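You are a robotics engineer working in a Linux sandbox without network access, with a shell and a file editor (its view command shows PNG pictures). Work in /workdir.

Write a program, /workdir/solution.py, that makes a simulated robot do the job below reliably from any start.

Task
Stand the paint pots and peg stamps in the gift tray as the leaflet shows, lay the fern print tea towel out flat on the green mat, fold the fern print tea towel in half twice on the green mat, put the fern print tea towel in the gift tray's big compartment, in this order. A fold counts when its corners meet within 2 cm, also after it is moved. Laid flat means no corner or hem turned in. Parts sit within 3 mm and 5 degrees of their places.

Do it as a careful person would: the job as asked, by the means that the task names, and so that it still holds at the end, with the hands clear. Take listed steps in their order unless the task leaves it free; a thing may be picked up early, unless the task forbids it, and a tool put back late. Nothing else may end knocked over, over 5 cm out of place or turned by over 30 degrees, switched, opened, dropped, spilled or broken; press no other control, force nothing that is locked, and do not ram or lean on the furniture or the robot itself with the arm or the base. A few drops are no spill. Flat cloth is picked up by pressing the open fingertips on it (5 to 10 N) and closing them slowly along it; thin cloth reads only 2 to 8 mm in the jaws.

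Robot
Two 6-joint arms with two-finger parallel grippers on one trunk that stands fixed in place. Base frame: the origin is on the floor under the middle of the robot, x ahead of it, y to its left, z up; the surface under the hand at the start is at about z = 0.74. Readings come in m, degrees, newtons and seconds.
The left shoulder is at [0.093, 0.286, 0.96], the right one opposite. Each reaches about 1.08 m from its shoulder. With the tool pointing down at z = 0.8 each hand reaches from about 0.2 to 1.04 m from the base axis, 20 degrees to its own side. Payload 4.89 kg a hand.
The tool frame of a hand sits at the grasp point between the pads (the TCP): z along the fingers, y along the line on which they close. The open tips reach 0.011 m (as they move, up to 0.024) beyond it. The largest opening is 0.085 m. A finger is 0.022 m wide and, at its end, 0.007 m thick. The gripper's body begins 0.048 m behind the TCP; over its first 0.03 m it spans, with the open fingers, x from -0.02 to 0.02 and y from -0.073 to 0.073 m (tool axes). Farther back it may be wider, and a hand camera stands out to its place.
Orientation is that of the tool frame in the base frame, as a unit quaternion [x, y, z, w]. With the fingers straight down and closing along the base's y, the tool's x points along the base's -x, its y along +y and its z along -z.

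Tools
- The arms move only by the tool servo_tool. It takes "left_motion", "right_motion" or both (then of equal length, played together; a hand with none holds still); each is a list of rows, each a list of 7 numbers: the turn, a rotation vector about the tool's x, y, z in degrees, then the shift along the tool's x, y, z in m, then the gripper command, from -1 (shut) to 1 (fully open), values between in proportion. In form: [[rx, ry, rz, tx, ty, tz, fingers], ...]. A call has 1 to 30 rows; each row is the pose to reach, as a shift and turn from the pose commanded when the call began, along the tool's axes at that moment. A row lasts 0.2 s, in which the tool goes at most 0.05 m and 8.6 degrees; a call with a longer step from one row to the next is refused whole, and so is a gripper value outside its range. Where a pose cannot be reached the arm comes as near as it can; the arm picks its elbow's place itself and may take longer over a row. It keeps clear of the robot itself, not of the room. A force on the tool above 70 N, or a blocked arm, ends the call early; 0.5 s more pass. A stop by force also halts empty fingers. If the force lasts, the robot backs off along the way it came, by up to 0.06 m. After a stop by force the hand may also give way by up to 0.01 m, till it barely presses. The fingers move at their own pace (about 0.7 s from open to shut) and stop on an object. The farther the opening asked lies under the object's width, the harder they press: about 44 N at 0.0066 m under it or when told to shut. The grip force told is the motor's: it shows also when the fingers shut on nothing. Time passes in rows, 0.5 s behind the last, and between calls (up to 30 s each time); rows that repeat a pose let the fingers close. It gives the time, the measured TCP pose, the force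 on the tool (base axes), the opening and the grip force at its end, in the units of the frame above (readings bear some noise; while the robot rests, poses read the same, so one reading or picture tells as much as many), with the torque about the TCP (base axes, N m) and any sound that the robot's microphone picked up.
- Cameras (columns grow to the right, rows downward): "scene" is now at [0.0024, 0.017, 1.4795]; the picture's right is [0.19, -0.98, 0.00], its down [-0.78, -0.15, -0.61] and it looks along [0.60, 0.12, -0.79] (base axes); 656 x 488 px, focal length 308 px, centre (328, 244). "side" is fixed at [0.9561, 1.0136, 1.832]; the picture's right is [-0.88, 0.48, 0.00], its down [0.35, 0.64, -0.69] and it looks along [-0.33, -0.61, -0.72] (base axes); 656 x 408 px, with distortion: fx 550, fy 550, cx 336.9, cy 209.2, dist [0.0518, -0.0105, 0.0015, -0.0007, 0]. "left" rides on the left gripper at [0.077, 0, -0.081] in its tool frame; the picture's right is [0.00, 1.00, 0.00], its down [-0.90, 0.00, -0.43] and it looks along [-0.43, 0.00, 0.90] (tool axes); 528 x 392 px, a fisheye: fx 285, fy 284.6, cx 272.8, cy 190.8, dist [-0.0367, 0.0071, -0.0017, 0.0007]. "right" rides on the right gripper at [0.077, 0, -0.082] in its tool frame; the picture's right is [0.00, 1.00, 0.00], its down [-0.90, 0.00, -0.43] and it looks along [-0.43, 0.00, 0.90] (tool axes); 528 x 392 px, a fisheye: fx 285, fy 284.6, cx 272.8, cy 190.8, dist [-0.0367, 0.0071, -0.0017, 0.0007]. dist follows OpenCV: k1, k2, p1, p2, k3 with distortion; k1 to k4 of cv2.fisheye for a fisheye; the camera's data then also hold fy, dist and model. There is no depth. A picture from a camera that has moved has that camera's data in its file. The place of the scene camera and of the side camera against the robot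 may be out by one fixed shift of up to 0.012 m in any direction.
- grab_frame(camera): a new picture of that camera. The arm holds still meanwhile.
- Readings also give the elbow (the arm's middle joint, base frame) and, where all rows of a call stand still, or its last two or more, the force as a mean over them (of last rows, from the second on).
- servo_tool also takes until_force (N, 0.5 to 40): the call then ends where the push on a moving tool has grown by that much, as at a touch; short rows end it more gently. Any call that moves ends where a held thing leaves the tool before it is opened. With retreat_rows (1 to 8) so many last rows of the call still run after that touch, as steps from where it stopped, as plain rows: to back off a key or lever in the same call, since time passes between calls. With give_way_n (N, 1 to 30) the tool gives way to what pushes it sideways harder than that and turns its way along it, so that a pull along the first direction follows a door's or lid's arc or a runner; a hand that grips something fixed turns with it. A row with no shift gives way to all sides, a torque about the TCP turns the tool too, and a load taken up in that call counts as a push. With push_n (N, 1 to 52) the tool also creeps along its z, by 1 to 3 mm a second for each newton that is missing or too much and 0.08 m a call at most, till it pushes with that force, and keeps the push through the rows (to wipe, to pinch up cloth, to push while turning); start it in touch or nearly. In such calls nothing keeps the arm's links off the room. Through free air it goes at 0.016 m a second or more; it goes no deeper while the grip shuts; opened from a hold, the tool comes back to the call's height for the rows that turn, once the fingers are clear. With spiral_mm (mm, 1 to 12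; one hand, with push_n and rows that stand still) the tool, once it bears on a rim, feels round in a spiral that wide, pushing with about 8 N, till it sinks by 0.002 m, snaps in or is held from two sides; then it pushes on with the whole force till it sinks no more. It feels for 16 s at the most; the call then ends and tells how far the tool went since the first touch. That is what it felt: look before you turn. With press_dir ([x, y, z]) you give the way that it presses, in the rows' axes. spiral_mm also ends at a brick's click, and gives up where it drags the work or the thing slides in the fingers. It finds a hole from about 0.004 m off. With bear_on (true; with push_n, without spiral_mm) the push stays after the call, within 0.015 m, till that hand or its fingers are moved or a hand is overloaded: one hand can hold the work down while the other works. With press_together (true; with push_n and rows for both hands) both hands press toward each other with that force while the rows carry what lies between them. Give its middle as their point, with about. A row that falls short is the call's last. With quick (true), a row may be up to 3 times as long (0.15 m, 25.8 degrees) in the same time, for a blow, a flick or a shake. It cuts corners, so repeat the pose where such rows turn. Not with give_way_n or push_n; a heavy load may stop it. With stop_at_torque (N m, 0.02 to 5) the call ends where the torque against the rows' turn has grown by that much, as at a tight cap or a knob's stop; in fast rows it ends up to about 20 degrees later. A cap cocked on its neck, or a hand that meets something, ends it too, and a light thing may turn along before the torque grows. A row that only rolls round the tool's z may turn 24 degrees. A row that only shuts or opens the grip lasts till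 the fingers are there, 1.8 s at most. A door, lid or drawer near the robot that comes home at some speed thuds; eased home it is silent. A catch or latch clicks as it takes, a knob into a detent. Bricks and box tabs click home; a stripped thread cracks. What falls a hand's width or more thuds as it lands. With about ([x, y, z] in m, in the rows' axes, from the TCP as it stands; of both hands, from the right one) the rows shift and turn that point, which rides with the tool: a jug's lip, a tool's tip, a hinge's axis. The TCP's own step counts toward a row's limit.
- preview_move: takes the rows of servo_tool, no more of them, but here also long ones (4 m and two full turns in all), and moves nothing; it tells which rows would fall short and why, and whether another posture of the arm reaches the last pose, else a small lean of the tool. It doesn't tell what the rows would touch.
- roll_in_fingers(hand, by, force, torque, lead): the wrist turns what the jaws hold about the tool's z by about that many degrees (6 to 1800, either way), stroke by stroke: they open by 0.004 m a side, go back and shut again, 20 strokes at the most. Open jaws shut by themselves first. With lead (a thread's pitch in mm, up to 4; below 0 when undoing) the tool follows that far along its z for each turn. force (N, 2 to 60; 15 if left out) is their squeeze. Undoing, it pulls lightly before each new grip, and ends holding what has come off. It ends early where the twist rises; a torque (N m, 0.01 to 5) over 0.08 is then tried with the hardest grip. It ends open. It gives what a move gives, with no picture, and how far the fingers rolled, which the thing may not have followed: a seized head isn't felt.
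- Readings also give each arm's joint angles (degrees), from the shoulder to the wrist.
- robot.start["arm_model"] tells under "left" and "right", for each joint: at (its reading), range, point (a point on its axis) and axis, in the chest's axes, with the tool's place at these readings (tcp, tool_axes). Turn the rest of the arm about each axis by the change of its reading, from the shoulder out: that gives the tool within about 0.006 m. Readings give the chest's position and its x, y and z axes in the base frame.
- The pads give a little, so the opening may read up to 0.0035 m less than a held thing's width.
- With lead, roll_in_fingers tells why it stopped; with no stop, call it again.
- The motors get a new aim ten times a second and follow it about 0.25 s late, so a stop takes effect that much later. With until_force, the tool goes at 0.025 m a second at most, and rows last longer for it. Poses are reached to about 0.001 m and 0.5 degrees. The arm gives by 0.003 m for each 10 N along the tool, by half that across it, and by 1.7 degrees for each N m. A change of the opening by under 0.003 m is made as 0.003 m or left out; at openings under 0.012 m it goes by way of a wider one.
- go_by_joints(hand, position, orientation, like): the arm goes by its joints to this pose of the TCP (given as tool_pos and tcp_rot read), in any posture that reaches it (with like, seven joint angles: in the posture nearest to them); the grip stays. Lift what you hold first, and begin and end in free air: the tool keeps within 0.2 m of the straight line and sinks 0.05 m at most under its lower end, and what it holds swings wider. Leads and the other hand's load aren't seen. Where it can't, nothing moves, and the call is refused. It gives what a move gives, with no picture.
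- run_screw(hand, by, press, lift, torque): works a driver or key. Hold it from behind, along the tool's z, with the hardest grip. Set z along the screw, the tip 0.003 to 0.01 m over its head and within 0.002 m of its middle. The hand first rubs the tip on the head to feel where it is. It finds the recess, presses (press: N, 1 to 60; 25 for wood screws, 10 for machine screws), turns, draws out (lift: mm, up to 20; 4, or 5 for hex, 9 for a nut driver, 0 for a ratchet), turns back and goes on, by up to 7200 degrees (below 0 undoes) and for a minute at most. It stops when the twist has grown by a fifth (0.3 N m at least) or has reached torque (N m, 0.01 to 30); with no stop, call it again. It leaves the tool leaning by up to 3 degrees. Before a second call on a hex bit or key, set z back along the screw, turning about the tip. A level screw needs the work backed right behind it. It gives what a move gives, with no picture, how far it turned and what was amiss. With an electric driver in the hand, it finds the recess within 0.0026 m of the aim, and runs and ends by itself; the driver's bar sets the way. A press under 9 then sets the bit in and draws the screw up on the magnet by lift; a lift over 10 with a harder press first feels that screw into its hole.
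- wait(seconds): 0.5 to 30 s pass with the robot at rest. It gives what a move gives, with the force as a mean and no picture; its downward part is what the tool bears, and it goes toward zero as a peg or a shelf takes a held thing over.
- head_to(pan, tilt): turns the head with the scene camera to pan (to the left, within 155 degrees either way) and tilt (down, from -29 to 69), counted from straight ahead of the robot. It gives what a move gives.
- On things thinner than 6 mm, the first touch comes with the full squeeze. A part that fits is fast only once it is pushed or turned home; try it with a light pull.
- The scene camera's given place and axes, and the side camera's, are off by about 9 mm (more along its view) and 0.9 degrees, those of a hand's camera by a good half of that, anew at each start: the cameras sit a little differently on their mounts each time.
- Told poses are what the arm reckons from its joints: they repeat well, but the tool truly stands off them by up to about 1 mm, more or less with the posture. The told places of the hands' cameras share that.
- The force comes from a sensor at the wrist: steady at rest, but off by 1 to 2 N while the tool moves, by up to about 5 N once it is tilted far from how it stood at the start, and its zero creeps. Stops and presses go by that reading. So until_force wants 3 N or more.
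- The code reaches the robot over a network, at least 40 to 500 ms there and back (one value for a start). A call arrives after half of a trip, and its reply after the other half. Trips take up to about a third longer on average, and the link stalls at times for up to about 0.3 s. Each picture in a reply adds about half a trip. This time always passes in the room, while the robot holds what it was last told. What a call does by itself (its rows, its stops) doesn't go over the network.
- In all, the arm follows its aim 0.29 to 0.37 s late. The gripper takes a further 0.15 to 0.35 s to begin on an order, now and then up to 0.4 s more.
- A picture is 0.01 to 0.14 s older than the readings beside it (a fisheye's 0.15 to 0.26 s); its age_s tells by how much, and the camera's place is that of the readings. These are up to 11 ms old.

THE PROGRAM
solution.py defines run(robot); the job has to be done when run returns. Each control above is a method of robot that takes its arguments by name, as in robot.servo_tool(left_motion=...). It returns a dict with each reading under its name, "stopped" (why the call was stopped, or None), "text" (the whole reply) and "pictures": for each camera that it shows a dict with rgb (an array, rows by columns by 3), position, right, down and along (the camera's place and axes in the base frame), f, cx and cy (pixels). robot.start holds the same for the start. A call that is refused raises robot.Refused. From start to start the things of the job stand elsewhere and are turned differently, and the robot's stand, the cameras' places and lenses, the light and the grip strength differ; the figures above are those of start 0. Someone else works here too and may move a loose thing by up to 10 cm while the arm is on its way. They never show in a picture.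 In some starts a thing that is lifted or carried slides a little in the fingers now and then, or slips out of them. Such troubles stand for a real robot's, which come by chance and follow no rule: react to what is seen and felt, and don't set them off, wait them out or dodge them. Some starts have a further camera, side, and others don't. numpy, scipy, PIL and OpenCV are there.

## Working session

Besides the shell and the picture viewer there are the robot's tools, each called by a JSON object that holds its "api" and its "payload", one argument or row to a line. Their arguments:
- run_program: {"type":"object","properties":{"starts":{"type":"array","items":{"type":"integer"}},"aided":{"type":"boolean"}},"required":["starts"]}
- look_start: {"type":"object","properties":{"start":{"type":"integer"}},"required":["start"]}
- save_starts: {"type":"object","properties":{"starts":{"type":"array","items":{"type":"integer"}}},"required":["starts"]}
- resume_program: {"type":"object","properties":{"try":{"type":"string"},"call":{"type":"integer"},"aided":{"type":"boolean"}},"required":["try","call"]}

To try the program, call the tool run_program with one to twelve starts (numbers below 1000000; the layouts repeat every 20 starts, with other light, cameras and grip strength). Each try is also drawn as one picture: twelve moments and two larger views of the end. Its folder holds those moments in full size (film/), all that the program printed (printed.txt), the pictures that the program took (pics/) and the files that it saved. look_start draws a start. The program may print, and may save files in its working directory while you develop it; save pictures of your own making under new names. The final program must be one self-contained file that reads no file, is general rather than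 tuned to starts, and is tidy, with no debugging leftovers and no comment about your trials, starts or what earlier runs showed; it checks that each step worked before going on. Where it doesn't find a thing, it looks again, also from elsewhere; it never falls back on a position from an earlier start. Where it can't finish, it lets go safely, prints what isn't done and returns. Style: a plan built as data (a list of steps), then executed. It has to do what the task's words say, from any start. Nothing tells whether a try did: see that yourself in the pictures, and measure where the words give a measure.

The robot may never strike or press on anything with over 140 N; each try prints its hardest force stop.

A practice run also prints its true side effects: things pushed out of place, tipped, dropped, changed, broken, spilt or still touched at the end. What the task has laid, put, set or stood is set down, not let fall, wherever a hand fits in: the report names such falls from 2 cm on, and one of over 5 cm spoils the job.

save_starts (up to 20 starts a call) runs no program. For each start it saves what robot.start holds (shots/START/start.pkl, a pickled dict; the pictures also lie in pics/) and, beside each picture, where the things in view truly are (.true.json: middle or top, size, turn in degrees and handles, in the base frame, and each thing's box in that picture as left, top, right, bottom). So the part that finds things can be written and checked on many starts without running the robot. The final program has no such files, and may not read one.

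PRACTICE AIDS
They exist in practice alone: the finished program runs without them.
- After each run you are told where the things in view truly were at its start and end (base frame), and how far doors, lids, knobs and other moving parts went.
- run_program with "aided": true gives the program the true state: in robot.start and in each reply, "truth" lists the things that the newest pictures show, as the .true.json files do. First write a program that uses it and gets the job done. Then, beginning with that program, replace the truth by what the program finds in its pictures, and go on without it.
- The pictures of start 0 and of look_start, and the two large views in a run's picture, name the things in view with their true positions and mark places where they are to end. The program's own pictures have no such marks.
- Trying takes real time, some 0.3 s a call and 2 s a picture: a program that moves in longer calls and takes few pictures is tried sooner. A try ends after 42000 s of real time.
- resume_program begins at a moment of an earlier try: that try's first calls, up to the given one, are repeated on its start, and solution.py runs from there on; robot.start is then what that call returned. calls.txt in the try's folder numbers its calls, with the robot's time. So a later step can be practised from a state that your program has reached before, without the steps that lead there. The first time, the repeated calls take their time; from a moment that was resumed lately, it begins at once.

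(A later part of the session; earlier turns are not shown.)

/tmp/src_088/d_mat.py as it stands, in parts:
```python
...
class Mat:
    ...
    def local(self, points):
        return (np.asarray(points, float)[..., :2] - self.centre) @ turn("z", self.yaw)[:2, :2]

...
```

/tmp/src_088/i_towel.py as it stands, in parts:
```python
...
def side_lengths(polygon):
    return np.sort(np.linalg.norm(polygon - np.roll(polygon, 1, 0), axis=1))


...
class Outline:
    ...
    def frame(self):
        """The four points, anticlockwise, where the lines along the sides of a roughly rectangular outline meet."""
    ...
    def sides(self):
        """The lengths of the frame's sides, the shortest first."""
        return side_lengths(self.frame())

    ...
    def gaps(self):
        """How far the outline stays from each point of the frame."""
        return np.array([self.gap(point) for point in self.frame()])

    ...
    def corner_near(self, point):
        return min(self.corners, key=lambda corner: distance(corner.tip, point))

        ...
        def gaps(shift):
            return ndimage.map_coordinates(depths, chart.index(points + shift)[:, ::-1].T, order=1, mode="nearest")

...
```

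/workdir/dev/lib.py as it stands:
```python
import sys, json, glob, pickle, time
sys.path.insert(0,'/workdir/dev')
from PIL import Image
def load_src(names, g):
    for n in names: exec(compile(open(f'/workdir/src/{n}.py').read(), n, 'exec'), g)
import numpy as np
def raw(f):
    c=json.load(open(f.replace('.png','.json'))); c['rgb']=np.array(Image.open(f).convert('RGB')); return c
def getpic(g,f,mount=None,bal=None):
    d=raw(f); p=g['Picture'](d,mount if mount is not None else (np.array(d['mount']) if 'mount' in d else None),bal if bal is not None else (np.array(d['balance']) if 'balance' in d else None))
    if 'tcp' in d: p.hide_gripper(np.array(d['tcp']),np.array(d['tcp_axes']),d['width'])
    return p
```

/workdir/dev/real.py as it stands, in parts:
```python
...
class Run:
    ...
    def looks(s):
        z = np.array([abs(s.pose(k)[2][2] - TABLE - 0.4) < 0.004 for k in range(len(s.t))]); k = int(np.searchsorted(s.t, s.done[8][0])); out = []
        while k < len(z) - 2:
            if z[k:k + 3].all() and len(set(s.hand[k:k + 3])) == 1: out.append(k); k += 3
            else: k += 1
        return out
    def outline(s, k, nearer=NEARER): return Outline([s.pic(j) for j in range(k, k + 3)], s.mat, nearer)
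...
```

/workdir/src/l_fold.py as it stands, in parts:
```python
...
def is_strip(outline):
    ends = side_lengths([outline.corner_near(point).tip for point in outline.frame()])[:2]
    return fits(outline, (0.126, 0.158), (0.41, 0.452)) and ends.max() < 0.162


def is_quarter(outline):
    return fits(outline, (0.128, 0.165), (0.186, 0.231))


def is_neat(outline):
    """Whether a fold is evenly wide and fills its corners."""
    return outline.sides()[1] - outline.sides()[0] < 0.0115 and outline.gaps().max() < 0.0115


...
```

{"api": "run_program", "payload": {
  "starts": [183,186,182,185,188,191,194,197,199,193,195,180]
}}

```text
start 183: the program ran to its end; ended at 2081 s after 886 calls; force stops 0; side effects: none; picture: runs/088_start183/film.png
truly, at the start (base frame, m): gift tray middle [0.825, 0.397, 0.754], turned 77.0 degrees; teal fabric paint pot middle [0.816, -0.381, 0.771], turned 148.0 degrees; yellow fabric paint pot middle [0.669, -0.448, 0.771], turned -160.0 degrees; pink fabric paint pot middle [0.606, -0.352, 0.758], turned -85.0 degrees; blue fabric paint pot middle [0.883, -0.424, 0.771], turned -89.0 degrees; green peg stamp middle [0.818, -0.463, 0.771], turned -152.0 degrees; red peg stamp middle [0.882, -0.344, 0.771], turned 131.0 degrees; black peg stamp middle [0.748, -0.386, 0.771], turned -92.0 degrees; fern print tea towel middle [0.816, -0.076, 0.76], its own corners [[0.923, -0.03, 0.748], [0.858, -0.119, 0.741], [0.746, -0.162, 0.741], [0.753, 0.059, 0.741]], 24% lying open; green mat top [0.775, -0.03, 0.74], turned -90.0 degrees; gift tray's big compartment top [0.884, 0.383, 0.745], turned 77.0 degrees; small parts board middle [0.787, -0.385, 0.744], turned -89.0 degrees
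truly, at the end (base frame, m): gift tray middle [0.825, 0.397, 0.754], turned 77.0 degrees; teal fabric paint pot middle [0.684, 0.336, 0.767], turned 148.0 degrees; yellow fabric paint pot middle [0.699, 0.395, 0.767], turned -131.0 degrees; pink fabric paint pot middle [0.712, 0.454, 0.767], turned -55.0 degrees; blue fabric paint pot middle [0.724, 0.512, 0.767], turned -59.0 degrees; green peg stamp middle [0.751, 0.352, 0.767], turned -152.0 degrees; red peg stamp middle [0.764, 0.411, 0.767], turned 176.0 degrees; black peg stamp middle [0.776, 0.47, 0.767], turned -47.0 degrees; fern print tea towel middle [0.894, 0.387, 0.751], its own corners [[0.856, 0.502, 0.752], [0.855, 0.501, 0.746], [0.851, 0.505, 0.746], [0.849, 0.504, 0.747]], 24% lying open; green mat top [0.775, -0.03, 0.74], turned -90.0 degrees; gift tray's big compartment top [0.884, 0.383, 0.745], turned 77.0 degrees; small parts board middle [0.787, -0.385, 0.744], turned -89.0 degrees
Done at 17 s: find the mat and the tray.
Done at 89 s: stand the teal pot in its hole.
Done at 147 s: stand the yellow pot in its hole.
Done at 228 s: stand the pink pot in its hole.
Done at 290 s: stand the blue pot in its hole.
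Done at 354 s: stand the green stamp in its hole.
Done at 416 s: stand the red stamp in its hole.
Done at 498 s: stand the black stamp in its hole.
Done at 513 s: check that every part sits in its hole.
the fingers didn't get hold of the towel; looking again
the fingers didn't get hold of the towel; looking again
the fingers didn't get hold of the towel; looking again
the towel isn't to be seen; looking again
the towel isn't to be seen; looking again
the fingers didn't get hold of the towel; looking again
the fingers didn't get hold of the towel; looking again
Done at 1838 s: lay the towel out flat on the mat.
Done at 1916 s: fold the towel in half.
Done at 1981 s: fold the towel in half again.
Done at 2010 s: turn the towel's open end to the table's edge.
Done at 2015 s: find the tray again.
Done at 2078 s: put the towel in the big compartment.
Done at 2081 s: take the hands away.
The job is done.

start 186: the program ran to its end; ended at 1436 s after 698 calls; force stops 0; side effects: none; picture: runs/088_start186/film.png
truly, at the start (base frame, m): gift tray middle [0.829, 0.452, 0.754], turned -99.0 degrees; teal fabric paint pot middle [0.787, -0.298, 0.771], turned -89.0 degrees; yellow fabric paint pot middle [0.723, -0.286, 0.771], turned -81.0 degrees; pink fabric paint pot middle [0.607, -0.313, 0.758], turned 93.0 degrees; blue fabric paint pot middle [0.88, -0.38, 0.771], turned -90.0 degrees; green peg stamp middle [0.817, -0.364, 0.771], turned 75.0 degrees; red peg stamp middle [0.88, -0.3, 0.771], turned 130.0 degrees; black peg stamp middle [0.765, -0.36, 0.771], turned -113.0 degrees; fern print tea towel middle [0.816, -0.026, 0.76], its own corners [[0.923, 0.02, 0.748], [0.858, -0.069, 0.741], [0.746, -0.112, 0.741], [0.753,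 0.109, 0.741]], 24% lying open; green mat top [0.775, 0.02, 0.74], turned -90.0 degrees; gift tray's big compartment top [0.77, 0.462, 0.745], turned -99.0 degrees; small parts board middle [0.785, -0.34, 0.744], turned -90.0 degrees
truly, at the end (base frame, m): gift tray middle [0.829, 0.452, 0.754], turned -99.0 degrees; teal fabric paint pot middle [0.966, 0.522, 0.767], turned -87.0 degrees; yellow fabric paint pot middle [0.957, 0.462, 0.767], turned -171.0 degrees; pink fabric paint pot middle [0.948, 0.403, 0.767], turned 74.0 degrees; blue fabric paint pot middle [0.937, 0.344, 0.767], turned -33.0 degrees; green peg stamp middle [0.903, 0.502, 0.767], turned 75.0 degrees; red peg stamp middle [0.893, 0.443, 0.767], turned 176.0 degrees; black peg stamp middle [0.884, 0.383, 0.767], turned -86.0 degrees; fern print tea towel middle [0.778, 0.465, 0.749], its own corners [[0.733, 0.577, 0.746], [0.729, 0.579, 0.759], [0.728, 0.581, 0.753], [0.724, 0.576, 0.75]], 26% lying open; green mat top [0.775, 0.02, 0.74], turned -90.0 degrees; gift tray's big compartment top [0.77, 0.462, 0.745], turned -99.0 degrees; small parts board middle [0.785, -0.34, 0.744], turned -90.0 degrees
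Done at 15 s: find the mat and the tray.
Done at 82 s: stand the teal pot in its hole.
Done at 136 s: stand the yellow pot in its hole.
Done at 230 s: stand the pink pot in its hole.
Done at 285 s: stand the blue pot in its hole.
Done at 341 s: stand the green stamp in its hole.
the red stamp didn't get there; looking again
Done at 422 s: stand the red stamp in its hole.
Done at 480 s: stand the black stamp in its hole.
Done at 489 s: check that every part sits in its hole.
Done at 1222 s: lay the towel out flat on the mat.
Done at 1291 s: fold the towel in half.
Done at 1344 s: fold the towel in half again.
Done at 1370 s: turn the towel's open end to the table's edge.
Done at 1379 s: find the tray again.
Done at 1433 s: put the towel in the big compartment.
Done at 1436 s: take the hands away.
The job is done.

start 182: the program ran to its end; ended at 896 s after 455 calls; force stops 0; side effects: none; picture: runs/088_start182/film.png
truly, at the start (base frame, m): gift tray middle [0.713, 0.503, 0.754], turned 99.0 degrees; teal fabric paint pot middle [0.766, -0.251, 0.771], turned -86.0 degrees; yellow fabric paint pot middle [0.865, -0.352, 0.771], turned -64.0 degrees; pink fabric paint pot middle [0.57, -0.189, 0.758], turned -134.0 degrees; blue fabric paint pot middle [0.799, -0.337, 0.771], turned -36.0 degrees; green peg stamp middle [0.711, -0.335, 0.771], turned 94.0 degrees; red peg stamp middle [0.831, -0.246, 0.771], turned 134.0 degrees; black peg stamp middle [0.716, -0.273, 0.771], turned 118.0 degrees; fern print tea towel middle [0.766, 0.024, 0.76], its own corners [[0.873, 0.07, 0.748], [0.808, -0.019, 0.741], [0.696, -0.062, 0.741], [0.703, 0.159, 0.741]], 24% lying open; green mat top [0.725, 0.07, 0.74], turned -90.0 degrees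; gift tray's big compartment top [0.772, 0.512, 0.745], turned 99.0 degrees; small parts board middle [0.739, -0.293, 0.744], turned -86.0 degrees
truly, at the end (base frame, m): gift tray middle [0.713, 0.503, 0.754], turned 99.0 degrees; teal fabric paint pot middle [0.605, 0.394, 0.767], turned -85.0 degrees; yellow fabric paint pot middle [0.595, 0.454, 0.767], turned -109.0 degrees; pink fabric paint pot middle [0.586, 0.513, 0.767], turned 162.0 degrees; blue fabric paint pot middle [0.577, 0.573, 0.767], turned -80.0 degrees; green peg stamp middle [0.66, 0.433, 0.767], turned 94.0 degrees; red peg stamp middle [0.65, 0.492, 0.767], turned 104.0 degrees; black peg stamp middle [0.641, 0.552, 0.767], turned 66.0 degrees; fern print tea towel middle [0.78, 0.513, 0.749], its own corners [[0.7, 0.605, 0.746], [0.698, 0.605, 0.754], [0.694, 0.606, 0.749], [0.694, 0.606, 0.747]], 26% lying open; green mat top [0.725, 0.07, 0.74], turned -90.0 degrees; gift tray's big compartment top [0.772, 0.512, 0.745], turned 99.0 degrees; small parts board middle [0.739, -0.293, 0.744], turned -86.0 degrees
Done at 14 s: find the mat and the tray.
Done at 74 s: stand the teal pot in its hole.
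Done at 129 s: stand the yellow pot in its hole.
Done at 201 s: stand the pink pot in its hole.
Done at 255 s: stand the blue pot in its hole.
Done at 308 s: stand the green stamp in its hole.
Done at 361 s: stand the red stamp in its hole.
Done at 434 s: stand the black stamp in its hole.
Done at 436 s: check that every part sits in its hole.
Done at 693 s: lay the towel out flat on the mat.
Done at 756 s: fold the towel in half.
Done at 807 s: fold the towel in half again.
Done at 833 s: turn the towel's open end to the table's edge.
Done at 846 s: find the tray again.
Done at 894 s: put the towel in the big compartment.
Done at 896 s: take the hands away.
The job is done.

start 185: the program ran to its end; ended at 966 s after 473 calls; force stops 0; side effects: none; picture: runs/088_start185/film.png
truly, at the start (base frame, m): gift tray middle [0.717, 0.508, 0.754], turned -102.0 degrees; teal fabric paint pot middle [0.715, -0.25, 0.771], turned -90.0 degrees; yellow fabric paint pot middle [0.81, -0.259, 0.771], turned 40.0 degrees; pink fabric paint pot middle [0.505, -0.364, 0.758], turned 93.0 degrees; blue fabric paint pot middle [0.78, -0.33, 0.771], turned -90.0 degrees; green peg stamp middle [0.653, -0.33, 0.771], turned 90.0 degrees; red peg stamp middle [0.705, -0.333, 0.771], turned -127.0 degrees; black peg stamp middle [0.664, -0.268, 0.771], turned 125.0 degrees; fern print tea towel middle [0.716, 0.024, 0.76], its own corners [[0.823, 0.07, 0.748], [0.758, -0.019, 0.741], [0.646, -0.062, 0.741], [0.653, 0.159, 0.741]], 24% lying open; green mat top [0.675, 0.07, 0.74], turned -90.0 degrees; gift tray's big compartment top [0.658, 0.52, 0.745], turned -102.0 degrees; small parts board middle [0.685, -0.29, 0.744], turned -90.0 degrees
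truly, at the end (base frame, m): gift tray middle [0.717, 0.508, 0.754], turned -102.0 degrees; teal fabric paint pot middle [0.857, 0.571, 0.767], turned -88.0 degrees; yellow fabric paint pot middle [0.844, 0.512, 0.767], turned 86.0 degrees; pink fabric paint pot middle [0.832, 0.453, 0.767], turned 72.0 degrees; blue fabric paint pot middle [0.819, 0.394, 0.767], turned -39.0 degrees; green peg stamp middle [0.793, 0.553, 0.767], turned 84.0 degrees; red peg stamp middle [0.78, 0.495, 0.767], turned -88.0 degrees; black peg stamp middle [0.768, 0.436, 0.767], turned 162.0 degrees; fern print tea towel middle [0.67, 0.519, 0.749], its own corners [[0.629, 0.634, 0.747], [0.626, 0.639, 0.748], [0.629, 0.637, 0.751], [0.632, 0.631, 0.746]], 24% lying open; green mat top [0.675, 0.07, 0.74], turned -90.0 degrees; gift tray's big compartment top [0.658, 0.52, 0.745], turned -102.0 degrees; small parts board middle [0.685, -0.29, 0.744], turned -90.0 degrees
Done at 14 s: find the mat and the tray.
Done at 91 s: stand the teal pot in its hole.
Done at 151 s: stand the yellow pot in its hole.
Done at 239 s: stand the pink pot in its hole.
Done at 294 s: stand the blue pot in its hole.
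Done at 346 s: stand the green stamp in its hole.
Done at 401 s: stand the red stamp in its hole.
Done at 452 s: stand the black stamp in its hole.
Done at 458 s: check that every part sits in its hole.
Done at 758 s: lay the towel out flat on the mat.
Done at 824 s: fold the towel in half.
Done at 874 s: fold the towel in half again.
Done at 903 s: turn the towel's open end to the table's edge.
Done at 910 s: find the tray again.
Done at 964 s: put the towel in the big compartment.
Done at 966 s: take the hands away.
The job is done.

start 188: the program ran to its end; ended at 975 s after 498 calls; force stops 0; side effects: none; picture: runs/088_start188/film.png
truly, at the start (base frame, m): gift tray middle [0.841, 0.408, 0.754], turned 87.0 degrees; teal fabric paint pot middle [0.815, -0.35, 0.771], turned -90.0 degrees; yellow fabric paint pot middle [0.676, -0.521, 0.758], turned 177.0 degrees; pink fabric paint pot middle [0.611, -0.338, 0.758], turned -92.0 degrees; blue fabric paint pot middle [0.848, -0.469, 0.771], turned 28.0 degrees; green peg stamp middle [0.789, -0.444, 0.771], turned 111.0 degrees; red peg stamp middle [0.88, -0.35, 0.771], turned 130.0 degrees; black peg stamp middle [0.748, -0.339, 0.771], turned 160.0 degrees; fern print tea towel middle [0.756, -0.104, 0.759], its own corners [[0.861, -0.022, 0.758], [0.814, -0.134, 0.741], [0.706, -0.188, 0.741], [0.668, 0.026, 0.741]], 31% lying open; green mat top [0.775, -0.03, 0.74], turned -90.0 degrees; gift tray's big compartment top [0.901, 0.405, 0.745], turned 87.0 degrees; small parts board middle [0.785, -0.39, 0.744], turned -90.0 degrees
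truly, at the end (base frame, m): gift tray middle [0.841, 0.407, 0.754], turned 87.0 degrees; teal fabric paint pot middle [0.713, 0.323, 0.767], turned -105.0 degrees; yellow fabric paint pot middle [0.717, 0.383, 0.767], turned 126.0 degrees; pink fabric paint pot middle [0.719, 0.442, 0.767], turned -117.0 degrees; blue fabric paint pot middle [0.722, 0.502, 0.767], turned -17.0 degrees; green peg stamp middle [0.775, 0.351, 0.767], turned 117.0 degrees; red peg stamp middle [0.778, 0.409, 0.767], turned 71.0 degrees; black peg stamp middle [0.78, 0.47, 0.767], turned 99.0 degrees; fern print tea towel middle [0.914, 0.401, 0.749], its own corners [[0.855, 0.51, 0.747], [0.851, 0.51, 0.748], [0.856, 0.511, 0.754], [0.856, 0.506, 0.746]], 23% lying open; green mat top [0.775, -0.03, 0.74], turned -90.0 degrees; gift tray's big compartment top [0.901, 0.405, 0.745], turned 87.0 degrees; small parts board middle [0.785, -0.39, 0.744], turned -90.0 degrees
Done at 16 s: find the mat and the tray.
Done at 79 s: stand the teal pot in its hole.
the yellow pot didn't get there; looking again
Done at 172 s: stand the yellow pot in its hole.
Done at 256 s: stand the pink pot in its hole.
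Done at 312 s: stand the blue pot in its hole.
Done at 364 s: stand the green stamp in its hole.
Done at 417 s: stand the red stamp in its hole.
Done at 477 s: stand the black stamp in its hole.
Done at 480 s: check that every part sits in its hole.
the towel isn't in the fingers; looking again
Done at 776 s: lay the towel out flat on the mat.
Done at 837 s: fold the towel in half.
Done at 890 s: fold the towel in half again.
Done at 917 s: turn the towel's open end to the table's edge.
Done at 920 s: find the tray again.
Done at 973 s: put the towel in the big compartment.
Done at 975 s: take the hands away.
The job is done.

start 191: the program ran to its end; ended at 1443 s after 777 calls; force stops 0; side effects: none; picture: runs/088_start191/film.png
truly, at the start (base frame, m): gift tray middle [0.735, 0.531, 0.754], turned -90.0 degrees; teal fabric paint pot middle [0.824, -0.255, 0.771], turned -98.0 degrees; yellow fabric paint pot middle [0.672, -0.213, 0.771], turned -126.0 degrees; pink fabric paint pot middle [0.56, -0.255, 0.758], turned -85.0 degrees; blue fabric paint pot middle [0.707, -0.297, 0.771], turned 85.0 degrees; green peg stamp middle [0.761, -0.305, 0.771], turned 65.0 degrees; red peg stamp middle [0.829, -0.349, 0.771], turned -16.0 degrees; black peg stamp middle [0.735, -0.358, 0.771], turned -67.0 degrees; fern print tea towel middle [0.766, 0.024, 0.76], its own corners [[0.873, 0.07, 0.748], [0.808, -0.019, 0.741], [0.696, -0.062, 0.741], [0.703, 0.159, 0.741]], 24% lying open; green mat top [0.725, 0.07, 0.74], turned -90.0 degrees; gift tray's big compartment top [0.675, 0.531, 0.745], turned -90.0 degrees; small parts board middle [0.735, -0.29, 0.744], turned -90.0 degrees
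truly, at the end (base frame, m): gift tray middle [0.735, 0.532, 0.754], turned -90.0 degrees; teal fabric paint pot middle [0.86, 0.623, 0.767], turned -99.0 degrees; yellow fabric paint pot middle [0.86, 0.562, 0.767], turned -172.0 degrees; pink fabric paint pot middle [0.86, 0.502, 0.767], turned -133.0 degrees; blue fabric paint pot middle [0.859, 0.442, 0.767], turned 39.0 degrees; green peg stamp middle [0.8, 0.592, 0.767], turned 64.0 degrees; red peg stamp middle [0.8, 0.531, 0.767], turned -76.0 degrees; black peg stamp middle [0.798, 0.472, 0.767], turned -126.0 degrees; fern print tea towel middle [0.684, 0.538, 0.749], its own corners [[0.627, 0.646, 0.746], [0.684, 0.583, 0.75], [0.615, 0.645, 0.767], [0.616, 0.644, 0.753]], 26% lying open; green mat top [0.725, 0.07, 0.74], turned -90.0 degrees; gift tray's big compartment top [0.675, 0.532, 0.745], turned -90.0 degrees; small parts board middle [0.735, -0.29, 0.744], turned -90.0 degrees
Done at 13 s: find the mat and the tray.
Done at 79 s: stand the teal pot in its hole.
Done at 139 s: stand the yellow pot in its hole.
Done at 207 s: stand the pink pot in its hole.
Done at 257 s: stand the blue pot in its hole.
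Done at 325 s: stand the green stamp in its hole.
Done at 381 s: stand the red stamp in its hole.
Done at 451 s: stand the black stamp in its hole.
Done at 454 s: check that every part sits in its hole.
the towel isn't in the fingers; looking again
the fingers didn't get hold of the towel; looking again
Done at 1254 s: lay the towel out flat on the mat.
Done at 1316 s: fold the towel in half.
Done at 1363 s: fold the towel in half again.
Done at 1388 s: turn the towel's open end to the table's edge.
Done at 1395 s: find the tray again.
Done at 1442 s: put the towel in the big compartment.
Done at 1443 s: take the hands away.
The job is done.

start 194: the program ran to its end; ended at 1476 s after 696 calls; force stops 0; side effects: none; picture: runs/088_start194/film.png
truly, at the start (base frame, m): gift tray middle [0.797, 0.433, 0.754], turned 81.0 degrees; teal fabric paint pot middle [0.809, -0.293, 0.771], turned -89.0 degrees; yellow fabric paint pot middle [0.654, -0.375, 0.771], turned -168.0 degrees; pink fabric paint pot middle [0.705, -0.311, 0.771], turned -12.0 degrees; blue fabric paint pot middle [0.876, -0.371, 0.771], turned -89.0 degrees; green peg stamp middle [0.749, -0.374, 0.771], turned 91.0 degrees; red peg stamp middle [0.874, -0.291, 0.771], turned 131.0 degrees; black peg stamp middle [0.825, -0.359, 0.771], turned 72.0 degrees; fern print tea towel middle [0.816, -0.026, 0.76], its own corners [[0.923, 0.02, 0.748], [0.858, -0.069, 0.741], [0.746, -0.112, 0.741], [0.753, 0.109, 0.741]], 24% lying open; green mat top [0.775, 0.02, 0.74], turned -90.0 degrees; gift tray's big compartment top [0.857, 0.423, 0.745], turned 81.0 degrees
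truly, at the end (base frame, m): gift tray middle [0.797, 0.435, 0.754], turned 81.0 degrees; teal fabric paint pot middle [0.661, 0.365, 0.767], turned -82.0 degrees; yellow fabric paint pot middle [0.671, 0.425, 0.767], turned -124.0 degrees; pink fabric paint pot middle [0.68, 0.484, 0.767], turned 33.0 degrees; blue fabric paint pot middle [0.69, 0.543, 0.767], turned -44.0 degrees; green peg stamp middle [0.726, 0.386, 0.767], turned 91.0 degrees; red peg stamp middle [0.735, 0.446, 0.767], turned 164.0 degrees; black peg stamp middle [0.744, 0.503, 0.767], turned 101.0 degrees; fern print tea towel middle [0.87, 0.425, 0.75], its own corners [[0.819, 0.54, 0.747], [0.819, 0.539, 0.749], [0.828, 0.539, 0.76], [0.821, 0.536, 0.746]], 24% lying open; green mat top [0.775, 0.02, 0.74], turned -90.0 degrees; gift tray's big compartment top [0.857, 0.425, 0.745], turned 81.0 degrees; small parts board middle [0.78, -0.333, 0.744], turned -89.0 degrees
Done at 16 s: find the mat and the tray.
Done at 77 s: stand the teal pot in its hole.
Done at 132 s: stand the yellow pot in its hole.
Done at 183 s: stand the pink pot in its hole.
Done at 236 s: stand the blue pot in its hole.
Done at 291 s: stand the green stamp in its hole.
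Done at 349 s: stand the red stamp in its hole.
Done at 407 s: stand the black stamp in its hole.
Done at 410 s: check that every part sits in its hole.
the towel isn't in the fingers; looking again
the fingers didn't get hold of the towel; looking again
the fingers didn't get hold of the towel; looking again
Done at 1262 s: lay the towel out flat on the mat.
Done at 1329 s: fold the towel in half.
Done at 1382 s: fold the towel in half again.
Done at 1408 s: turn the towel's open end to the table's edge.
Done at 1412 s: find the tray again.
Done at 1473 s: put the towel in the big compartment.
Done at 1476 s: take the hands away.
The job is done.

start 197: the program ran to its end; ended at 2079 s after 1050 calls; force stops 0; side effects: none; picture: runs/088_start197/film.png
truly, at the start (base frame, m): gift tray middle [0.775, 0.519, 0.754], turned 101.0 degrees; teal fabric paint pot middle [0.765, -0.25, 0.771], turned -90.0 degrees; yellow fabric paint pot middle [0.563, -0.394, 0.758], turned -59.0 degrees; pink fabric paint pot middle [0.617, -0.161, 0.758], turned -4.0 degrees; blue fabric paint pot middle [0.799, -0.335, 0.771], turned -15.0 degrees; green peg stamp middle [0.736, -0.312, 0.771], turned -105.0 degrees; red peg stamp middle [0.7, -0.365, 0.771], turned 138.0 degrees; black peg stamp middle [0.703, -0.25, 0.771], turned 170.0 degrees; fern print tea towel middle [0.703, 0.005, 0.756], its own corners [[0.804, 0.092, 0.741], [0.76, -0.022, 0.741], [0.616, -0.08, 0.741], [0.645, 0.094, 0.753]], 31% lying open; green mat top [0.725, 0.07, 0.74], turned -90.0 degrees; gift tray's big compartment top [0.834, 0.531, 0.745], turned 101.0 degrees; small parts board middle [0.735, -0.29, 0.744], turned -90.0 degrees
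truly, at the end (base frame, m): gift tray middle [0.775, 0.519, 0.754], turned 102.0 degrees; teal fabric paint pot middle [0.671, 0.405, 0.767], turned -90.0 degrees; yellow fabric paint pot middle [0.66, 0.465, 0.767], turned -128.0 degrees; pink fabric paint pot middle [0.648, 0.523, 0.767], turned -55.0 degrees; blue fabric paint pot middle [0.636, 0.582, 0.767], turned -58.0 degrees; green peg stamp middle [0.725, 0.447, 0.767], turned -104.0 degrees; red peg stamp middle [0.713, 0.506, 0.767], turned 93.0 degrees; black peg stamp middle [0.701, 0.566, 0.767], turned -161.0 degrees; fern print tea towel middle [0.845, 0.533, 0.75], its own corners [[0.768, 0.62, 0.747], [0.762, 0.625, 0.753], [0.754, 0.63, 0.751], [0.757, 0.618, 0.746]], 26% lying open; green mat top [0.725, 0.07, 0.74], turned -90.0 degrees; gift tray's big compartment top [0.834, 0.531, 0.745], turned 102.0 degrees; small parts board middle [0.735, -0.29, 0.744], turned -90.0 degrees
Done at 14 s: find the mat and the tray.
the teal pot didn't get there; looking again
Done at 96 s: stand the teal pot in its hole.
the yellow pot didn't get there; looking again
Done at 197 s: stand the yellow pot in its hole.
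the pink pot didn't get there; looking again
Done at 298 s: stand the pink pot in its hole.
the blue pot didn't get there; looking again
Done at 370 s: stand the blue pot in its hole.
the green stamp didn't get there; looking again
Done at 438 s: stand the green stamp in its hole.
the red stamp didn't get there; looking again
Done at 503 s: stand the red stamp in its hole.
the black stamp didn't get there; looking again
Done at 605 s: stand the black stamp in its hole.
Done at 619 s: check that every part sits in its hole.
Done at 908 s: lay the towel out flat on the mat.
Couldn't fold the towel in half: the corners of the fold don't meet.
the towel isn't in the fingers; looking again
the towel isn't in the fingers; looking again
Done at 1868 s: lay the towel out flat on the mat.
Done at 1932 s: fold the towel in half.
Done at 1987 s: fold the towel in half again.
Done at 2014 s: turn the towel's open end to the table's edge.
Done at 2029 s: find the tray again.
Done at 2077 s: put the towel in the big compartment.
Done at 2079 s: take the hands away.
The job is done.

start 199: the program ran to its end; ended at 2617 s after 1230 calls; force stops 0; side effects: none; picture: runs/088_start199/film.png
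truly, at the start (base frame, m): gift tray middle [0.719, 0.379, 0.754], turned 89.0 degrees; teal fabric paint pot middle [0.77, -0.436, 0.771], turned 86.0 degrees; yellow fabric paint pot middle [0.641, -0.414, 0.771], turned -130.0 degrees; pink fabric paint pot middle [0.644, -0.312, 0.771], turned -150.0 degrees; blue fabric paint pot middle [0.83, -0.43, 0.771], turned -90.0 degrees; green peg stamp middle [0.703, -0.43, 0.771], turned 90.0 degrees; red peg stamp middle [0.762, -0.351, 0.771], turned -149.0 degrees; black peg stamp middle [0.703, -0.35, 0.771], turned 170.0 degrees; fern print tea towel middle [0.766, -0.076, 0.76], its own corners [[0.873, -0.03, 0.748], [0.808, -0.119, 0.741], [0.696, -0.162, 0.741], [0.703, 0.059, 0.741]], 24% lying open; green mat top [0.725, -0.03, 0.74], turned -90.0 degrees; gift tray's big compartment top [0.779, 0.378, 0.745], turned 89.0 degrees; small parts board middle [0.735, -0.39, 0.744], turned -90.0 degrees
truly, at the end (base frame, m): gift tray middle [0.719, 0.379, 0.754], turned 89.0 degrees; teal fabric paint pot middle [0.593, 0.292, 0.767], turned 91.0 degrees; yellow fabric paint pot middle [0.595, 0.351, 0.767], turned -179.0 degrees; pink fabric paint pot middle [0.596, 0.412, 0.767], turned 163.0 degrees; blue fabric paint pot middle [0.597, 0.472, 0.767], turned -130.0 degrees; green peg stamp middle [0.654, 0.32, 0.767], turned -170.0 degrees; red peg stamp middle [0.655, 0.38, 0.767], turned 36.0 degrees; black peg stamp middle [0.657, 0.441, 0.767], turned 110.0 degrees; fern print tea towel middle [0.602, -0.058, 0.746], its own corners [[0.606, -0.2, 0.753], [0.542, 0.184, 0.746], [0.773, 0.097, 0.753], [0.631, -0.239, 0.751]], 62% lying open; green mat top [0.725, -0.03, 0.74], turned -90.0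 degrees; gift tray's big compartment top [0.779, 0.377, 0.745], turned 89.0 degrees; small parts board middle [0.735, -0.39, 0.744], turned -90.0 degrees
Done at 16 s: find the mat and the tray.
Done at 94 s: stand the teal pot in its hole.
Done at 149 s: stand the yellow pot in its hole.
Done at 207 s: stand the pink pot in its hole.
Done at 265 s: stand the blue pot in its hole.
the green stamp didn't get there; looking again
Done at 374 s: stand the green stamp in its hole.
the red stamp didn't get there; looking again
Done at 524 s: stand the red stamp in its hole.
Done at 611 s: stand the black stamp in its hole.
Done at 628 s: check that every part sits in its hole.
Done at 1016 s: lay the towel out flat on the mat.
Couldn't fold the towel in half: the corners of the fold don't meet.
the towel isn't where it was; looking again
the towel isn't where it was; looking again
the towel isn't where it was; looking again
the towel isn't where it was; looking again
the towel isn't where it was; looking again
the towel isn't where it was; looking again
the towel isn't where it was; looking again
Done at 2174 s: lay the towel out flat on the mat.
Couldn't fold the towel in half: the corners of the fold don't meet.
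the towel isn't where it was; looking again
the fingers didn't get hold of the towel; looking again
the fingers didn't get hold of the towel; looking again
Couldn't lay the towel out flat on the mat: the towel doesn't lie flat.
Not done: lay the towel out flat on the mat; fold the towel in half; fold the towel in half again; turn the towel's open end to the table's edge; find the tray again; put the towel in the big compartment; take the hands away.

start 193: the program ran to its end; ended at 2621 s after 1280 calls; force stops 0; side effects: none; picture: runs/088_start193/film.png
truly, at the start (base frame, m): gift tray middle [0.581, 0.391, 0.754], turned -178.0 degrees; teal fabric paint pot middle [0.615, -0.35, 0.771], turned -90.0 degrees; yellow fabric paint pot middle [0.467, -0.427, 0.771], turned -171.0 degrees; pink fabric paint pot middle [0.409, -0.327, 0.758], turned 93.0 degrees; blue fabric paint pot middle [0.634, -0.424, 0.771], turned -102.0 degrees; green peg stamp middle [0.553, -0.43, 0.771], turned 90.0 degrees; red peg stamp middle [0.68, -0.35, 0.771], turned 130.0 degrees; black peg stamp middle [0.553, -0.35, 0.771], turned 170.0 degrees; fern print tea towel middle [0.616, -0.076, 0.76], its own corners [[0.723, -0.03, 0.748], [0.658, -0.119, 0.741], [0.546, -0.162, 0.741], [0.553, 0.059, 0.741]], 24% lying open; green mat top [0.575, -0.03, 0.74], turned -90.0 degrees; gift tray's big compartment top [0.579, 0.451, 0.745], turned -178.0 degrees; small parts board middle [0.585, -0.39, 0.744], turned -90.0 degrees; gift set leaflet middle [0.9, -0.067, 0.873], turned -95.0 degrees
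truly, at the end (base frame, m): gift tray middle [0.581, 0.391, 0.754], turned -178.0 degrees; teal fabric paint pot middle [0.676, 0.27, 0.767], turned -90.0 degrees; yellow fabric paint pot middle [0.615, 0.269, 0.767], turned -140.0 degrees; pink fabric paint pot middle [0.555, 0.266, 0.767], turned 111.0 degrees; blue fabric paint pot middle [0.495, 0.264, 0.767], turned -101.0 degrees; green peg stamp middle [0.643, 0.329, 0.767], turned 90.0 degrees; red peg stamp middle [0.584, 0.327, 0.767], turned 131.0 degrees; black peg stamp middle [0.524, 0.326, 0.767], turned 171.0 degrees; fern print tea towel middle [0.52, -0.037, 0.743], its own corners [[0.439, -0.238, 0.751], [0.432, 0.171, 0.777], [0.677, 0.166, 0.743], [0.622, -0.255, 0.752]], 86% lying open; green mat top [0.575, -0.03, 0.74], turned -90.0 degrees; gift tray's big compartment top [0.579, 0.451, 0.745], turned -178.0 degrees; small parts board middle [0.585, -0.39, 0.744], turned -90.0 degrees
Done at 14 s: find the mat and the tray.
Done at 78 s: stand the teal pot in its hole.
Done at 128 s: stand the yellow pot in its hole.
Done at 204 s: stand the pink pot in its hole.
Done at 260 s: stand the blue pot in its hole.
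Done at 314 s: stand the green stamp in its hole.
Done at 370 s: stand the red stamp in its hole.
Done at 420 s: stand the black stamp in its hole.
Done at 422 s: check that every part sits in its hole.
the towel isn't in the fingers; looking again
the fingers didn't get hold of the towel; looking again
Done at 1001 s: lay the towel out flat on the mat.
Couldn't fold the towel in half: the corners of the fold don't meet.
the towel isn't where it was; looking again
Done at 1471 s: lay the towel out flat on the mat.
Done at 1538 s: fold the towel in half.
Done at 1584 s: fold the towel in half again.
Done at 1611 s: turn the towel's open end to the table's edge.
Done at 1615 s: find the tray again.
Couldn't put the towel in the big compartment: a hand didn't get there with the towel.
Done at 2227 s: lay the towel out flat on the mat.
Done at 2293 s: fold the towel in half.
Done at 2352 s: fold the towel in half again.
Done at 2380 s: turn the towel's open end to the table's edge.
Done at 2383 s: find the tray again.
Couldn't put the towel in the big compartment: a hand didn't get there with the towel.
Couldn't lay the towel out flat on the mat: the towel doesn't lie flat.
Not done: lay the towel out flat on the mat; fold the towel in half; fold the towel in half again; turn the towel's open end to the table's edge; find the tray again; put the towel in the big compartment; take the hands away.

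start 195: the program ran to its end; ended at 907 s after 430 calls; force stops 0; side effects: none; picture: runs/088_start195/film.png
truly, at the start (base frame, m): gift tray middle [0.541, 0.496, 0.754], turned -178.0 degrees; teal fabric paint pot middle [0.617, -0.233, 0.771], turned -92.0 degrees; yellow fabric paint pot middle [0.475, -0.291, 0.771], turned 63.0 degrees; pink fabric paint pot middle [0.475, -0.391, 0.758], turned -179.0 degrees; blue fabric paint pot middle [0.651, -0.35, 0.771], turned 94.0 degrees; green peg stamp middle [0.555, -0.329, 0.771], turned 77.0 degrees; red peg stamp middle [0.682, -0.234, 0.771], turned 128.0 degrees; black peg stamp middle [0.558, -0.245, 0.771], turned 150.0 degrees; fern print tea towel middle [0.616, 0.024, 0.76], its own corners [[0.723, 0.07, 0.748], [0.658, -0.019, 0.741], [0.546, -0.062, 0.741], [0.553, 0.159, 0.741]], 24% lying open; green mat top [0.575, 0.07, 0.74], turned -90.0 degrees; gift tray's big compartment top [0.539, 0.556, 0.745], turned -178.0 degrees; small parts board middle [0.586, -0.272, 0.744], turned -92.0 degrees
truly, at the end (base frame, m): gift tray middle [0.541, 0.496, 0.754], turned -178.0 degrees; teal fabric paint pot middle [0.636, 0.375, 0.767], turned -92.0 degrees; yellow fabric paint pot middle [0.576, 0.372, 0.767], turned 63.0 degrees; pink fabric paint pot middle [0.517, 0.37, 0.767], turned -15.0 degrees; blue fabric paint pot middle [0.457, 0.368, 0.767], turned 94.0 degrees; green peg stamp middle [0.604, 0.434, 0.767], turned 77.0 degrees; red peg stamp middle [0.544, 0.432, 0.767], turned 129.0 degrees; black peg stamp middle [0.484, 0.429, 0.767], turned 150.0 degrees; fern print tea towel middle [0.54, 0.546, 0.749], its own corners [[0.642, 0.609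, 0.746], [0.639, 0.624, 0.752], [0.647, 0.621, 0.749], [0.642, 0.614, 0.748]], 26% lying open; green mat top [0.575, 0.07, 0.74], turned -90.0 degrees; gift tray's big compartment top [0.539, 0.556, 0.745], turned -178.0 degrees; small parts board middle [0.586, -0.272, 0.744], turned -92.0 degrees
Done at 15 s: find the mat and the tray.
Done at 79 s: stand the teal pot in its hole.
Done at 130 s: stand the yellow pot in its hole.
Done at 209 s: stand the pink pot in its hole.
Done at 263 s: stand the blue pot in its hole.
Done at 317 s: stand the green stamp in its hole.
Done at 370 s: stand the red stamp in its hole.
Done at 422 s: stand the black stamp in its hole.
Done at 424 s: check that every part sits in its hole.
Done at 693 s: lay the towel out flat on the mat.
Done at 758 s: fold the towel in half.
Done at 814 s: fold the towel in half again.
Done at 843 s: turn the towel's open end to the table's edge.
Done at 847 s: find the tray again.
Done at 905 s: put the towel in the big compartment.
Done at 907 s: take the hands away.
The job is done.

start 180: the program ran to its end; ended at 2066 s after 1080 calls; force stops 0; side effects: none; picture: runs/088_start180/film.png
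truly, at the start (base frame, m): gift tray middle [0.612, 0.49, 0.754], turned -98.0 degrees; teal fabric paint pot middle [0.612, -0.24, 0.771], turned -87.0 degrees; yellow fabric paint pot middle [0.47, -0.307, 0.771], turned 51.0 degrees; pink fabric paint pot middle [0.711, -0.329, 0.771], turned -5.0 degrees; blue fabric paint pot middle [0.679, -0.273, 0.771], turned -115.0 degrees; green peg stamp middle [0.555, -0.323, 0.771], turned 93.0 degrees; red peg stamp middle [0.611, -0.309, 0.771], turned 152.0 degrees; black peg stamp middle [0.55, -0.244, 0.771], turned 173.0 degrees; fern print tea towel middle [0.574, -0.001, 0.761], its own corners [[0.685, 0.059, 0.75], [0.612, -0.033, 0.741], [0.479, -0.048, 0.741], [0.48, 0.116, 0.744]], 24% lying open; green mat top [0.575, 0.07, 0.74], turned -90.0 degrees; gift tray's big compartment top [0.552, 0.498, 0.745], turned -98.0 degrees; small parts board middle [0.584, -0.282, 0.744], turned -87.0 degrees; gift set leaflet middle [0.902, 0.068, 0.873], turned -89.0 degrees
truly, at the end (base frame, m): gift tray middle [0.612, 0.49, 0.754], turned -98.0 degrees; teal fabric paint pot middle [0.748, 0.563, 0.767], turned -83.0 degrees; yellow fabric paint pot middle [0.739, 0.502, 0.767], turned 125.0 degrees; pink fabric paint pot middle [0.731, 0.443, 0.767], turned 43.0 degrees; blue fabric paint pot middle [0.722, 0.383, 0.767], turned -58.0 degrees; green peg stamp middle [0.684, 0.541, 0.767], turned 93.0 degrees; red peg stamp middle [0.675, 0.481, 0.767], turned -178.0 degrees; black peg stamp middle [0.667, 0.422, 0.767], turned -157.0 degrees; fern print tea towel middle [0.556, 0.502, 0.751], its own corners [[0.503, 0.618, 0.751], [0.508, 0.617, 0.752], [0.515, 0.617, 0.759], [0.518, 0.616, 0.746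]], 25% lying open; green mat top [0.575, 0.07, 0.74], turned -90.0 degrees; gift tray's big compartment top [0.552, 0.499, 0.745], turned -98.0 degrees; small parts board middle [0.584, -0.282, 0.744], turned -87.0 degrees
Done at 13 s: find the mat and the tray.
Done at 105 s: stand the teal pot in its hole.
the yellow pot didn't get there; looking again
Done at 191 s: stand the yellow pot in its hole.
Done at 243 s: stand the pink pot in its hole.
the blue pot didn't get there; looking again
Done at 309 s: stand the blue pot in its hole.
Done at 359 s: stand the green stamp in its hole.
Done at 410 s: stand the red stamp in its hole.
Done at 458 s: stand the black stamp in its hole.
Done at 460 s: check that every part sits in its hole.
Done at 693 s: lay the towel out flat on the mat.
Couldn't fold the towel in half: the corners of the fold don't meet.
the fingers didn't get hold of the towel; looking again
Done at 1041 s: lay the towel out flat on the mat.
Couldn't fold the towel in half: the corners of the fold don't meet.
the towel isn't in the fingers; looking again
the towel isn't in the fingers; looking again
Done at 1872 s: lay the towel out flat on the mat.
Done at 1935 s: fold the towel in half.
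Done at 1978 s: fold the towel in half again.
Done at 2005 s: turn the towel's open end to the table's edge.
Done at 2009 s: find the tray again.
Done at 2065 s: put the towel in the big compartment.
Done at 2066 s: take the hands away.
The job is done.
```

```bash
cd /workdir; cat > dev/t_q.py <<'E'
from real import *
from multiprocessing import Pool
def one(d):
    r = Run(d); out = []; ims = []; L = r.looks()
    for t0 in [t for t, w in r.done if 'flat' in w]:
      ks = [k for k in L if t0 - 14 < r.t[k] < t0 + 200]; ks = [[k for k in ks if r.t[k] < t0][-1]] + [k for k in ks if r.t[k] > t0][:3]
      for k in ks:
        try: o = r.outline(k)
        except Exception as e: continue
        F = o.frame(); Lo = r.mat.local(F) - r.mat.local(F.mean(0)); G = o.gaps()
        names = [('F' if l[0] > 0 else 'N') + ('L' if l[1] > 0 else 'R') for l in Lo]
        out.append(f"{d[-3:]} t{r.t[k]:.0f} k{k} {o.sides() * 1000} " + ' '.join(f'{n}{g * 1000:.0f}' for n, g in sorted(zip(names, G))) + f" ends {side_lengths([o.corner_near(p).tip for p in F])[:2] * 1000} h{np.percentile(o.heights, 98) * 1000:.0f} {'S' * int(is_strip(o))}{'Q' * int(is_quarter(o))}{'n' * int(is_neat(o))}")
        if r.t[k] > t0 and not ((is_strip(o) or is_quarter(o)) and (is_neat(o) or r.t[k] > 1600)): break
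    return '\n'.join(out)
if __name__ == '__main__':
    print('\n'.join(Pool(2).map(one, sorted(glob.glob('runs/' + sys.argv[1])))))
E
python dev/t_q.py '088_*'
```

```text
180 t689 k89 [295. 299. 435. 438.] FL5 FR3 NL2 NR4 ends [296. 299.] h6 n
180 t752 k94 [134. 149. 432. 439.] FL4 FR1 NL4 NR0 ends [133. 150.] h12 S
180 t1037 k132 [296. 296. 436. 438.] FL3 FR4 NL4 NR2 ends [297. 300.] h4 n
180 t1098 k137 [136. 151. 423. 446.] FL3 FR4 NL3 NR5 ends [124. 153.] h12 S
180 t1868 k219 [293. 296. 436. 438.] FL2 FR3 NL3 NR3 ends [296. 299.] h5 n
180 t1931 k224 [139. 148. 433. 440.] FL1 FR5 NL7 NR0 ends [134. 148.] h13 Sn
180 t1974 k229 [142. 154. 212. 223.] FL2 FR11 NL9 NR1 ends [139. 154.] h20 Qn
180 t2012 k234 [142. 147. 214. 221.] FL6 FR5 NL8 NR6 ends [139. 142.] h12 Qn
182 t688 k77 [296. 296. 436. 436.] FL2 FR4 NL1 NR2 ends [301. 301.] h5 n
182 t752 k82 [145. 149. 433. 437.] FL4 FR1 NL1 NR2 ends [148. 149.] h13 Sn
182 t802 k87 [152. 153. 218. 219.] FL2 FR1 NL5 NR4 ends [152. 154.] h12 Qn
182 t850 k95 [150. 153. 214. 216.] FL4 FR4 NL3 NR4 ends [152. 155.] h14 Qn
183 t1833 k179 [295. 297. 436. 438.] FL3 FR5 NL3 NR8 ends [289. 299.] h11 n
183 t1910 k184 [139. 143. 435. 436.] FL7 FR3 NL4 NR7 ends [131. 138.] h12 Sn
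183 t1975 k189 [143. 146. 215. 221.] FL3 FR4 NL8 NR6 ends [142. 143.] h20 Qn
183 t2020 k194 [141. 146. 219. 220.] FL4 FR8 NL2 NR10 ends [142. 146.] h23 Qn
185 t753 k86 [295. 295. 435. 438.] FL4 FR5 NL2 NR3 ends [300. 300.] h5 n
185 t819 k91 [134. 136. 431. 443.] FL2 FR1 NL3 NR7 ends [133. 140.] h11 Sn
185 t870 k96 [135. 137. 215. 220.] FL2 FR3 NL4 NR4 ends [137. 137.] h15 Qn
185 t914 k102 [134. 136. 215. 216.] FL5 FR3 NL1 NR3 ends [135. 139.] h16 Qn
186 t1218 k139 [295. 297. 437. 438.] FL2 FR2 NL2 NR2 ends [298. 302.] h9 n
186 t1287 k144 [147. 150. 434. 441.] FL4 FR1 NL4 NR1 ends [145. 148.] h13 Sn
186 t1339 k149 [154. 155. 216. 220.] FL3 FR3 NL5 NR5 ends [155. 155.] h12 Qn
186 t1383 k156 [152. 155. 209. 213.] FL5 FR5 NL1 NR2 ends [153. 153.] h15 Qn
188 t772 k94 [295. 300. 433. 437.] FL2 FR4 NL3 NR2 ends [299. 301.] h6 n
188 t833 k99 [136. 139. 428. 440.] FL4 FR1 NL3 NR4 ends [135. 138.] h9 Sn
188 t886 k104 [139. 140. 215. 221.] FL3 FR6 NL5 NR3 ends [139. 141.] h14 Qn
188 t924 k109 [135. 140. 217. 219.] FL3 FR5 NL1 NR7 ends [134. 140.] h15 Qn
191 t1250 k144 [292. 296. 435. 437.] FL4 FR10 NL4 NR2 ends [285. 298.] h10 n
191 t1312 k149 [147. 150. 427. 436.] FL7 FR3 NL2 NR1 ends [145. 149.] h14 Sn
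191 t1359 k154 [148. 153. 219. 219.] FL2 FR4 NL5 NR4 ends [145. 152.] h15 Qn
191 t1398 k160 [146. 155. 218. 218.] FL4 FR6 NL2 NR3 ends [144. 152.] h12 Qn
193 t996 k104 [292. 297. 435. 437.] FL4 FR3 NL1 NR4 ends [298. 298.] h7 n
193 t1059 k109 [138. 151. 426. 436.] FL3 FR1 NL8 NR13 ends [131. 139.] h31 S
193 t1467 k158 [294. 294. 433. 439.] FL2 FR2 NL2 NR2 ends [297. 302.] h5 n
193 t1534 k163 [147. 151. 433. 435.] FL3 FR3 NL4 NR1 ends [146. 152.] h9 Sn
193 t1579 k168 [151. 151. 218. 222.] FL3 FR3 NL4 NR5 ends [151. 151.] h11 Qn
193 t1618 k173 [150. 151. 204. 215.] FL4 FR3 NL3 NR5 ends [149. 152.] h13 Qn
193 t2222 k241 [288. 289. 432. 437.] FL1 FR3 NL6 NR3 ends [297. 300.] h13 n
193 t2288 k246 [145. 152. 417. 432.] FL10 FR3 NL5 NR3 ends [147. 149.] h16 Sn
193 t2347 k251 [153. 154. 220. 222.] FL9 FR7 NL5 NR6 ends [154. 156.] h20 Qn
193 t2387 k256 [152. 153. 214. 215.] FL6 FR5 NL3 NR9 ends [150. 155.] h22 Qn
194 t1257 k137 [294. 299. 435. 438.] FL2 FR3 NL2 NR3 ends [299. 299.] h8 n
194 t1324 k142 [137. 145. 441. 441.] FL4 FR5 NL9 NR1 ends [139. 143.] h25 Sn
194 t1378 k147 [140. 142. 218. 220.] FL3 FR8 NL6 NR4 ends [138. 140.] h29 Qn
194 t1417 k152 [139. 140. 217. 220.] FL4 FR6 NL7 NR5 ends [138. 140.] h26 Qn
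195 t687 k75 [292. 299. 433. 439.] FL1 FR3 NL6 NR2 ends [298. 301.] h5 n
195 t753 k80 [147. 153. 435. 440.] FL8 FR1 NL1 NR2 ends [148. 151.] h11 Sn
195 t810 k85 [152. 155. 219. 223.] FL2 FR5 NL4 NR4 ends [154. 155.] h13 Qn
195 t850 k90 [152. 152. 216. 219.] FL5 FR1 NL6 NR3 ends [144. 155.] h15 Qn
197 t903 k109 [291. 294. 433. 439.] FL7 FR5 NL2 NR2 ends [296. 298.] h5 n
197 t970 k114 [135. 149. 419. 442.] FL2 FR5 NL6 NR1 ends [136. 148.] h13 S
197 t1863 k211 [294. 297. 436. 437.] FL3 FR2 NL2 NR1 ends [300. 301.] h3 n
197 t1928 k216 [141. 150. 433. 438.] FL7 FR1 NL4 NR5 ends [138. 149.] h11 Sn
197 t1983 k221 [146. 152. 213. 222.] FL4 FR5 NL6 NR5 ends [145. 154.] h14 Qn
197 t2033 k230 [144. 152. 217. 219.] FL4 FR5 NL4 NR3 ends [142. 155.] h14 Qn
199 t1011 k98 [292. 293. 435. 438.] FL4 FR4 NL4 NR1 ends [294. 298.] h8 n
199 t1087 k103 [316. 469. 517. 580.] FL10 FR7 NL266 NR175 ends [133. 289.] h60 
199 t2169 k228 [289. 296. 436. 437.] FL2 FR1 NL4 NR4 ends [289. 299.] h13 n
199 t2242 k233 [309. 311. 435. 455.] FL16 FR2 NL15 NR152 ends [147. 316.] h60 
```

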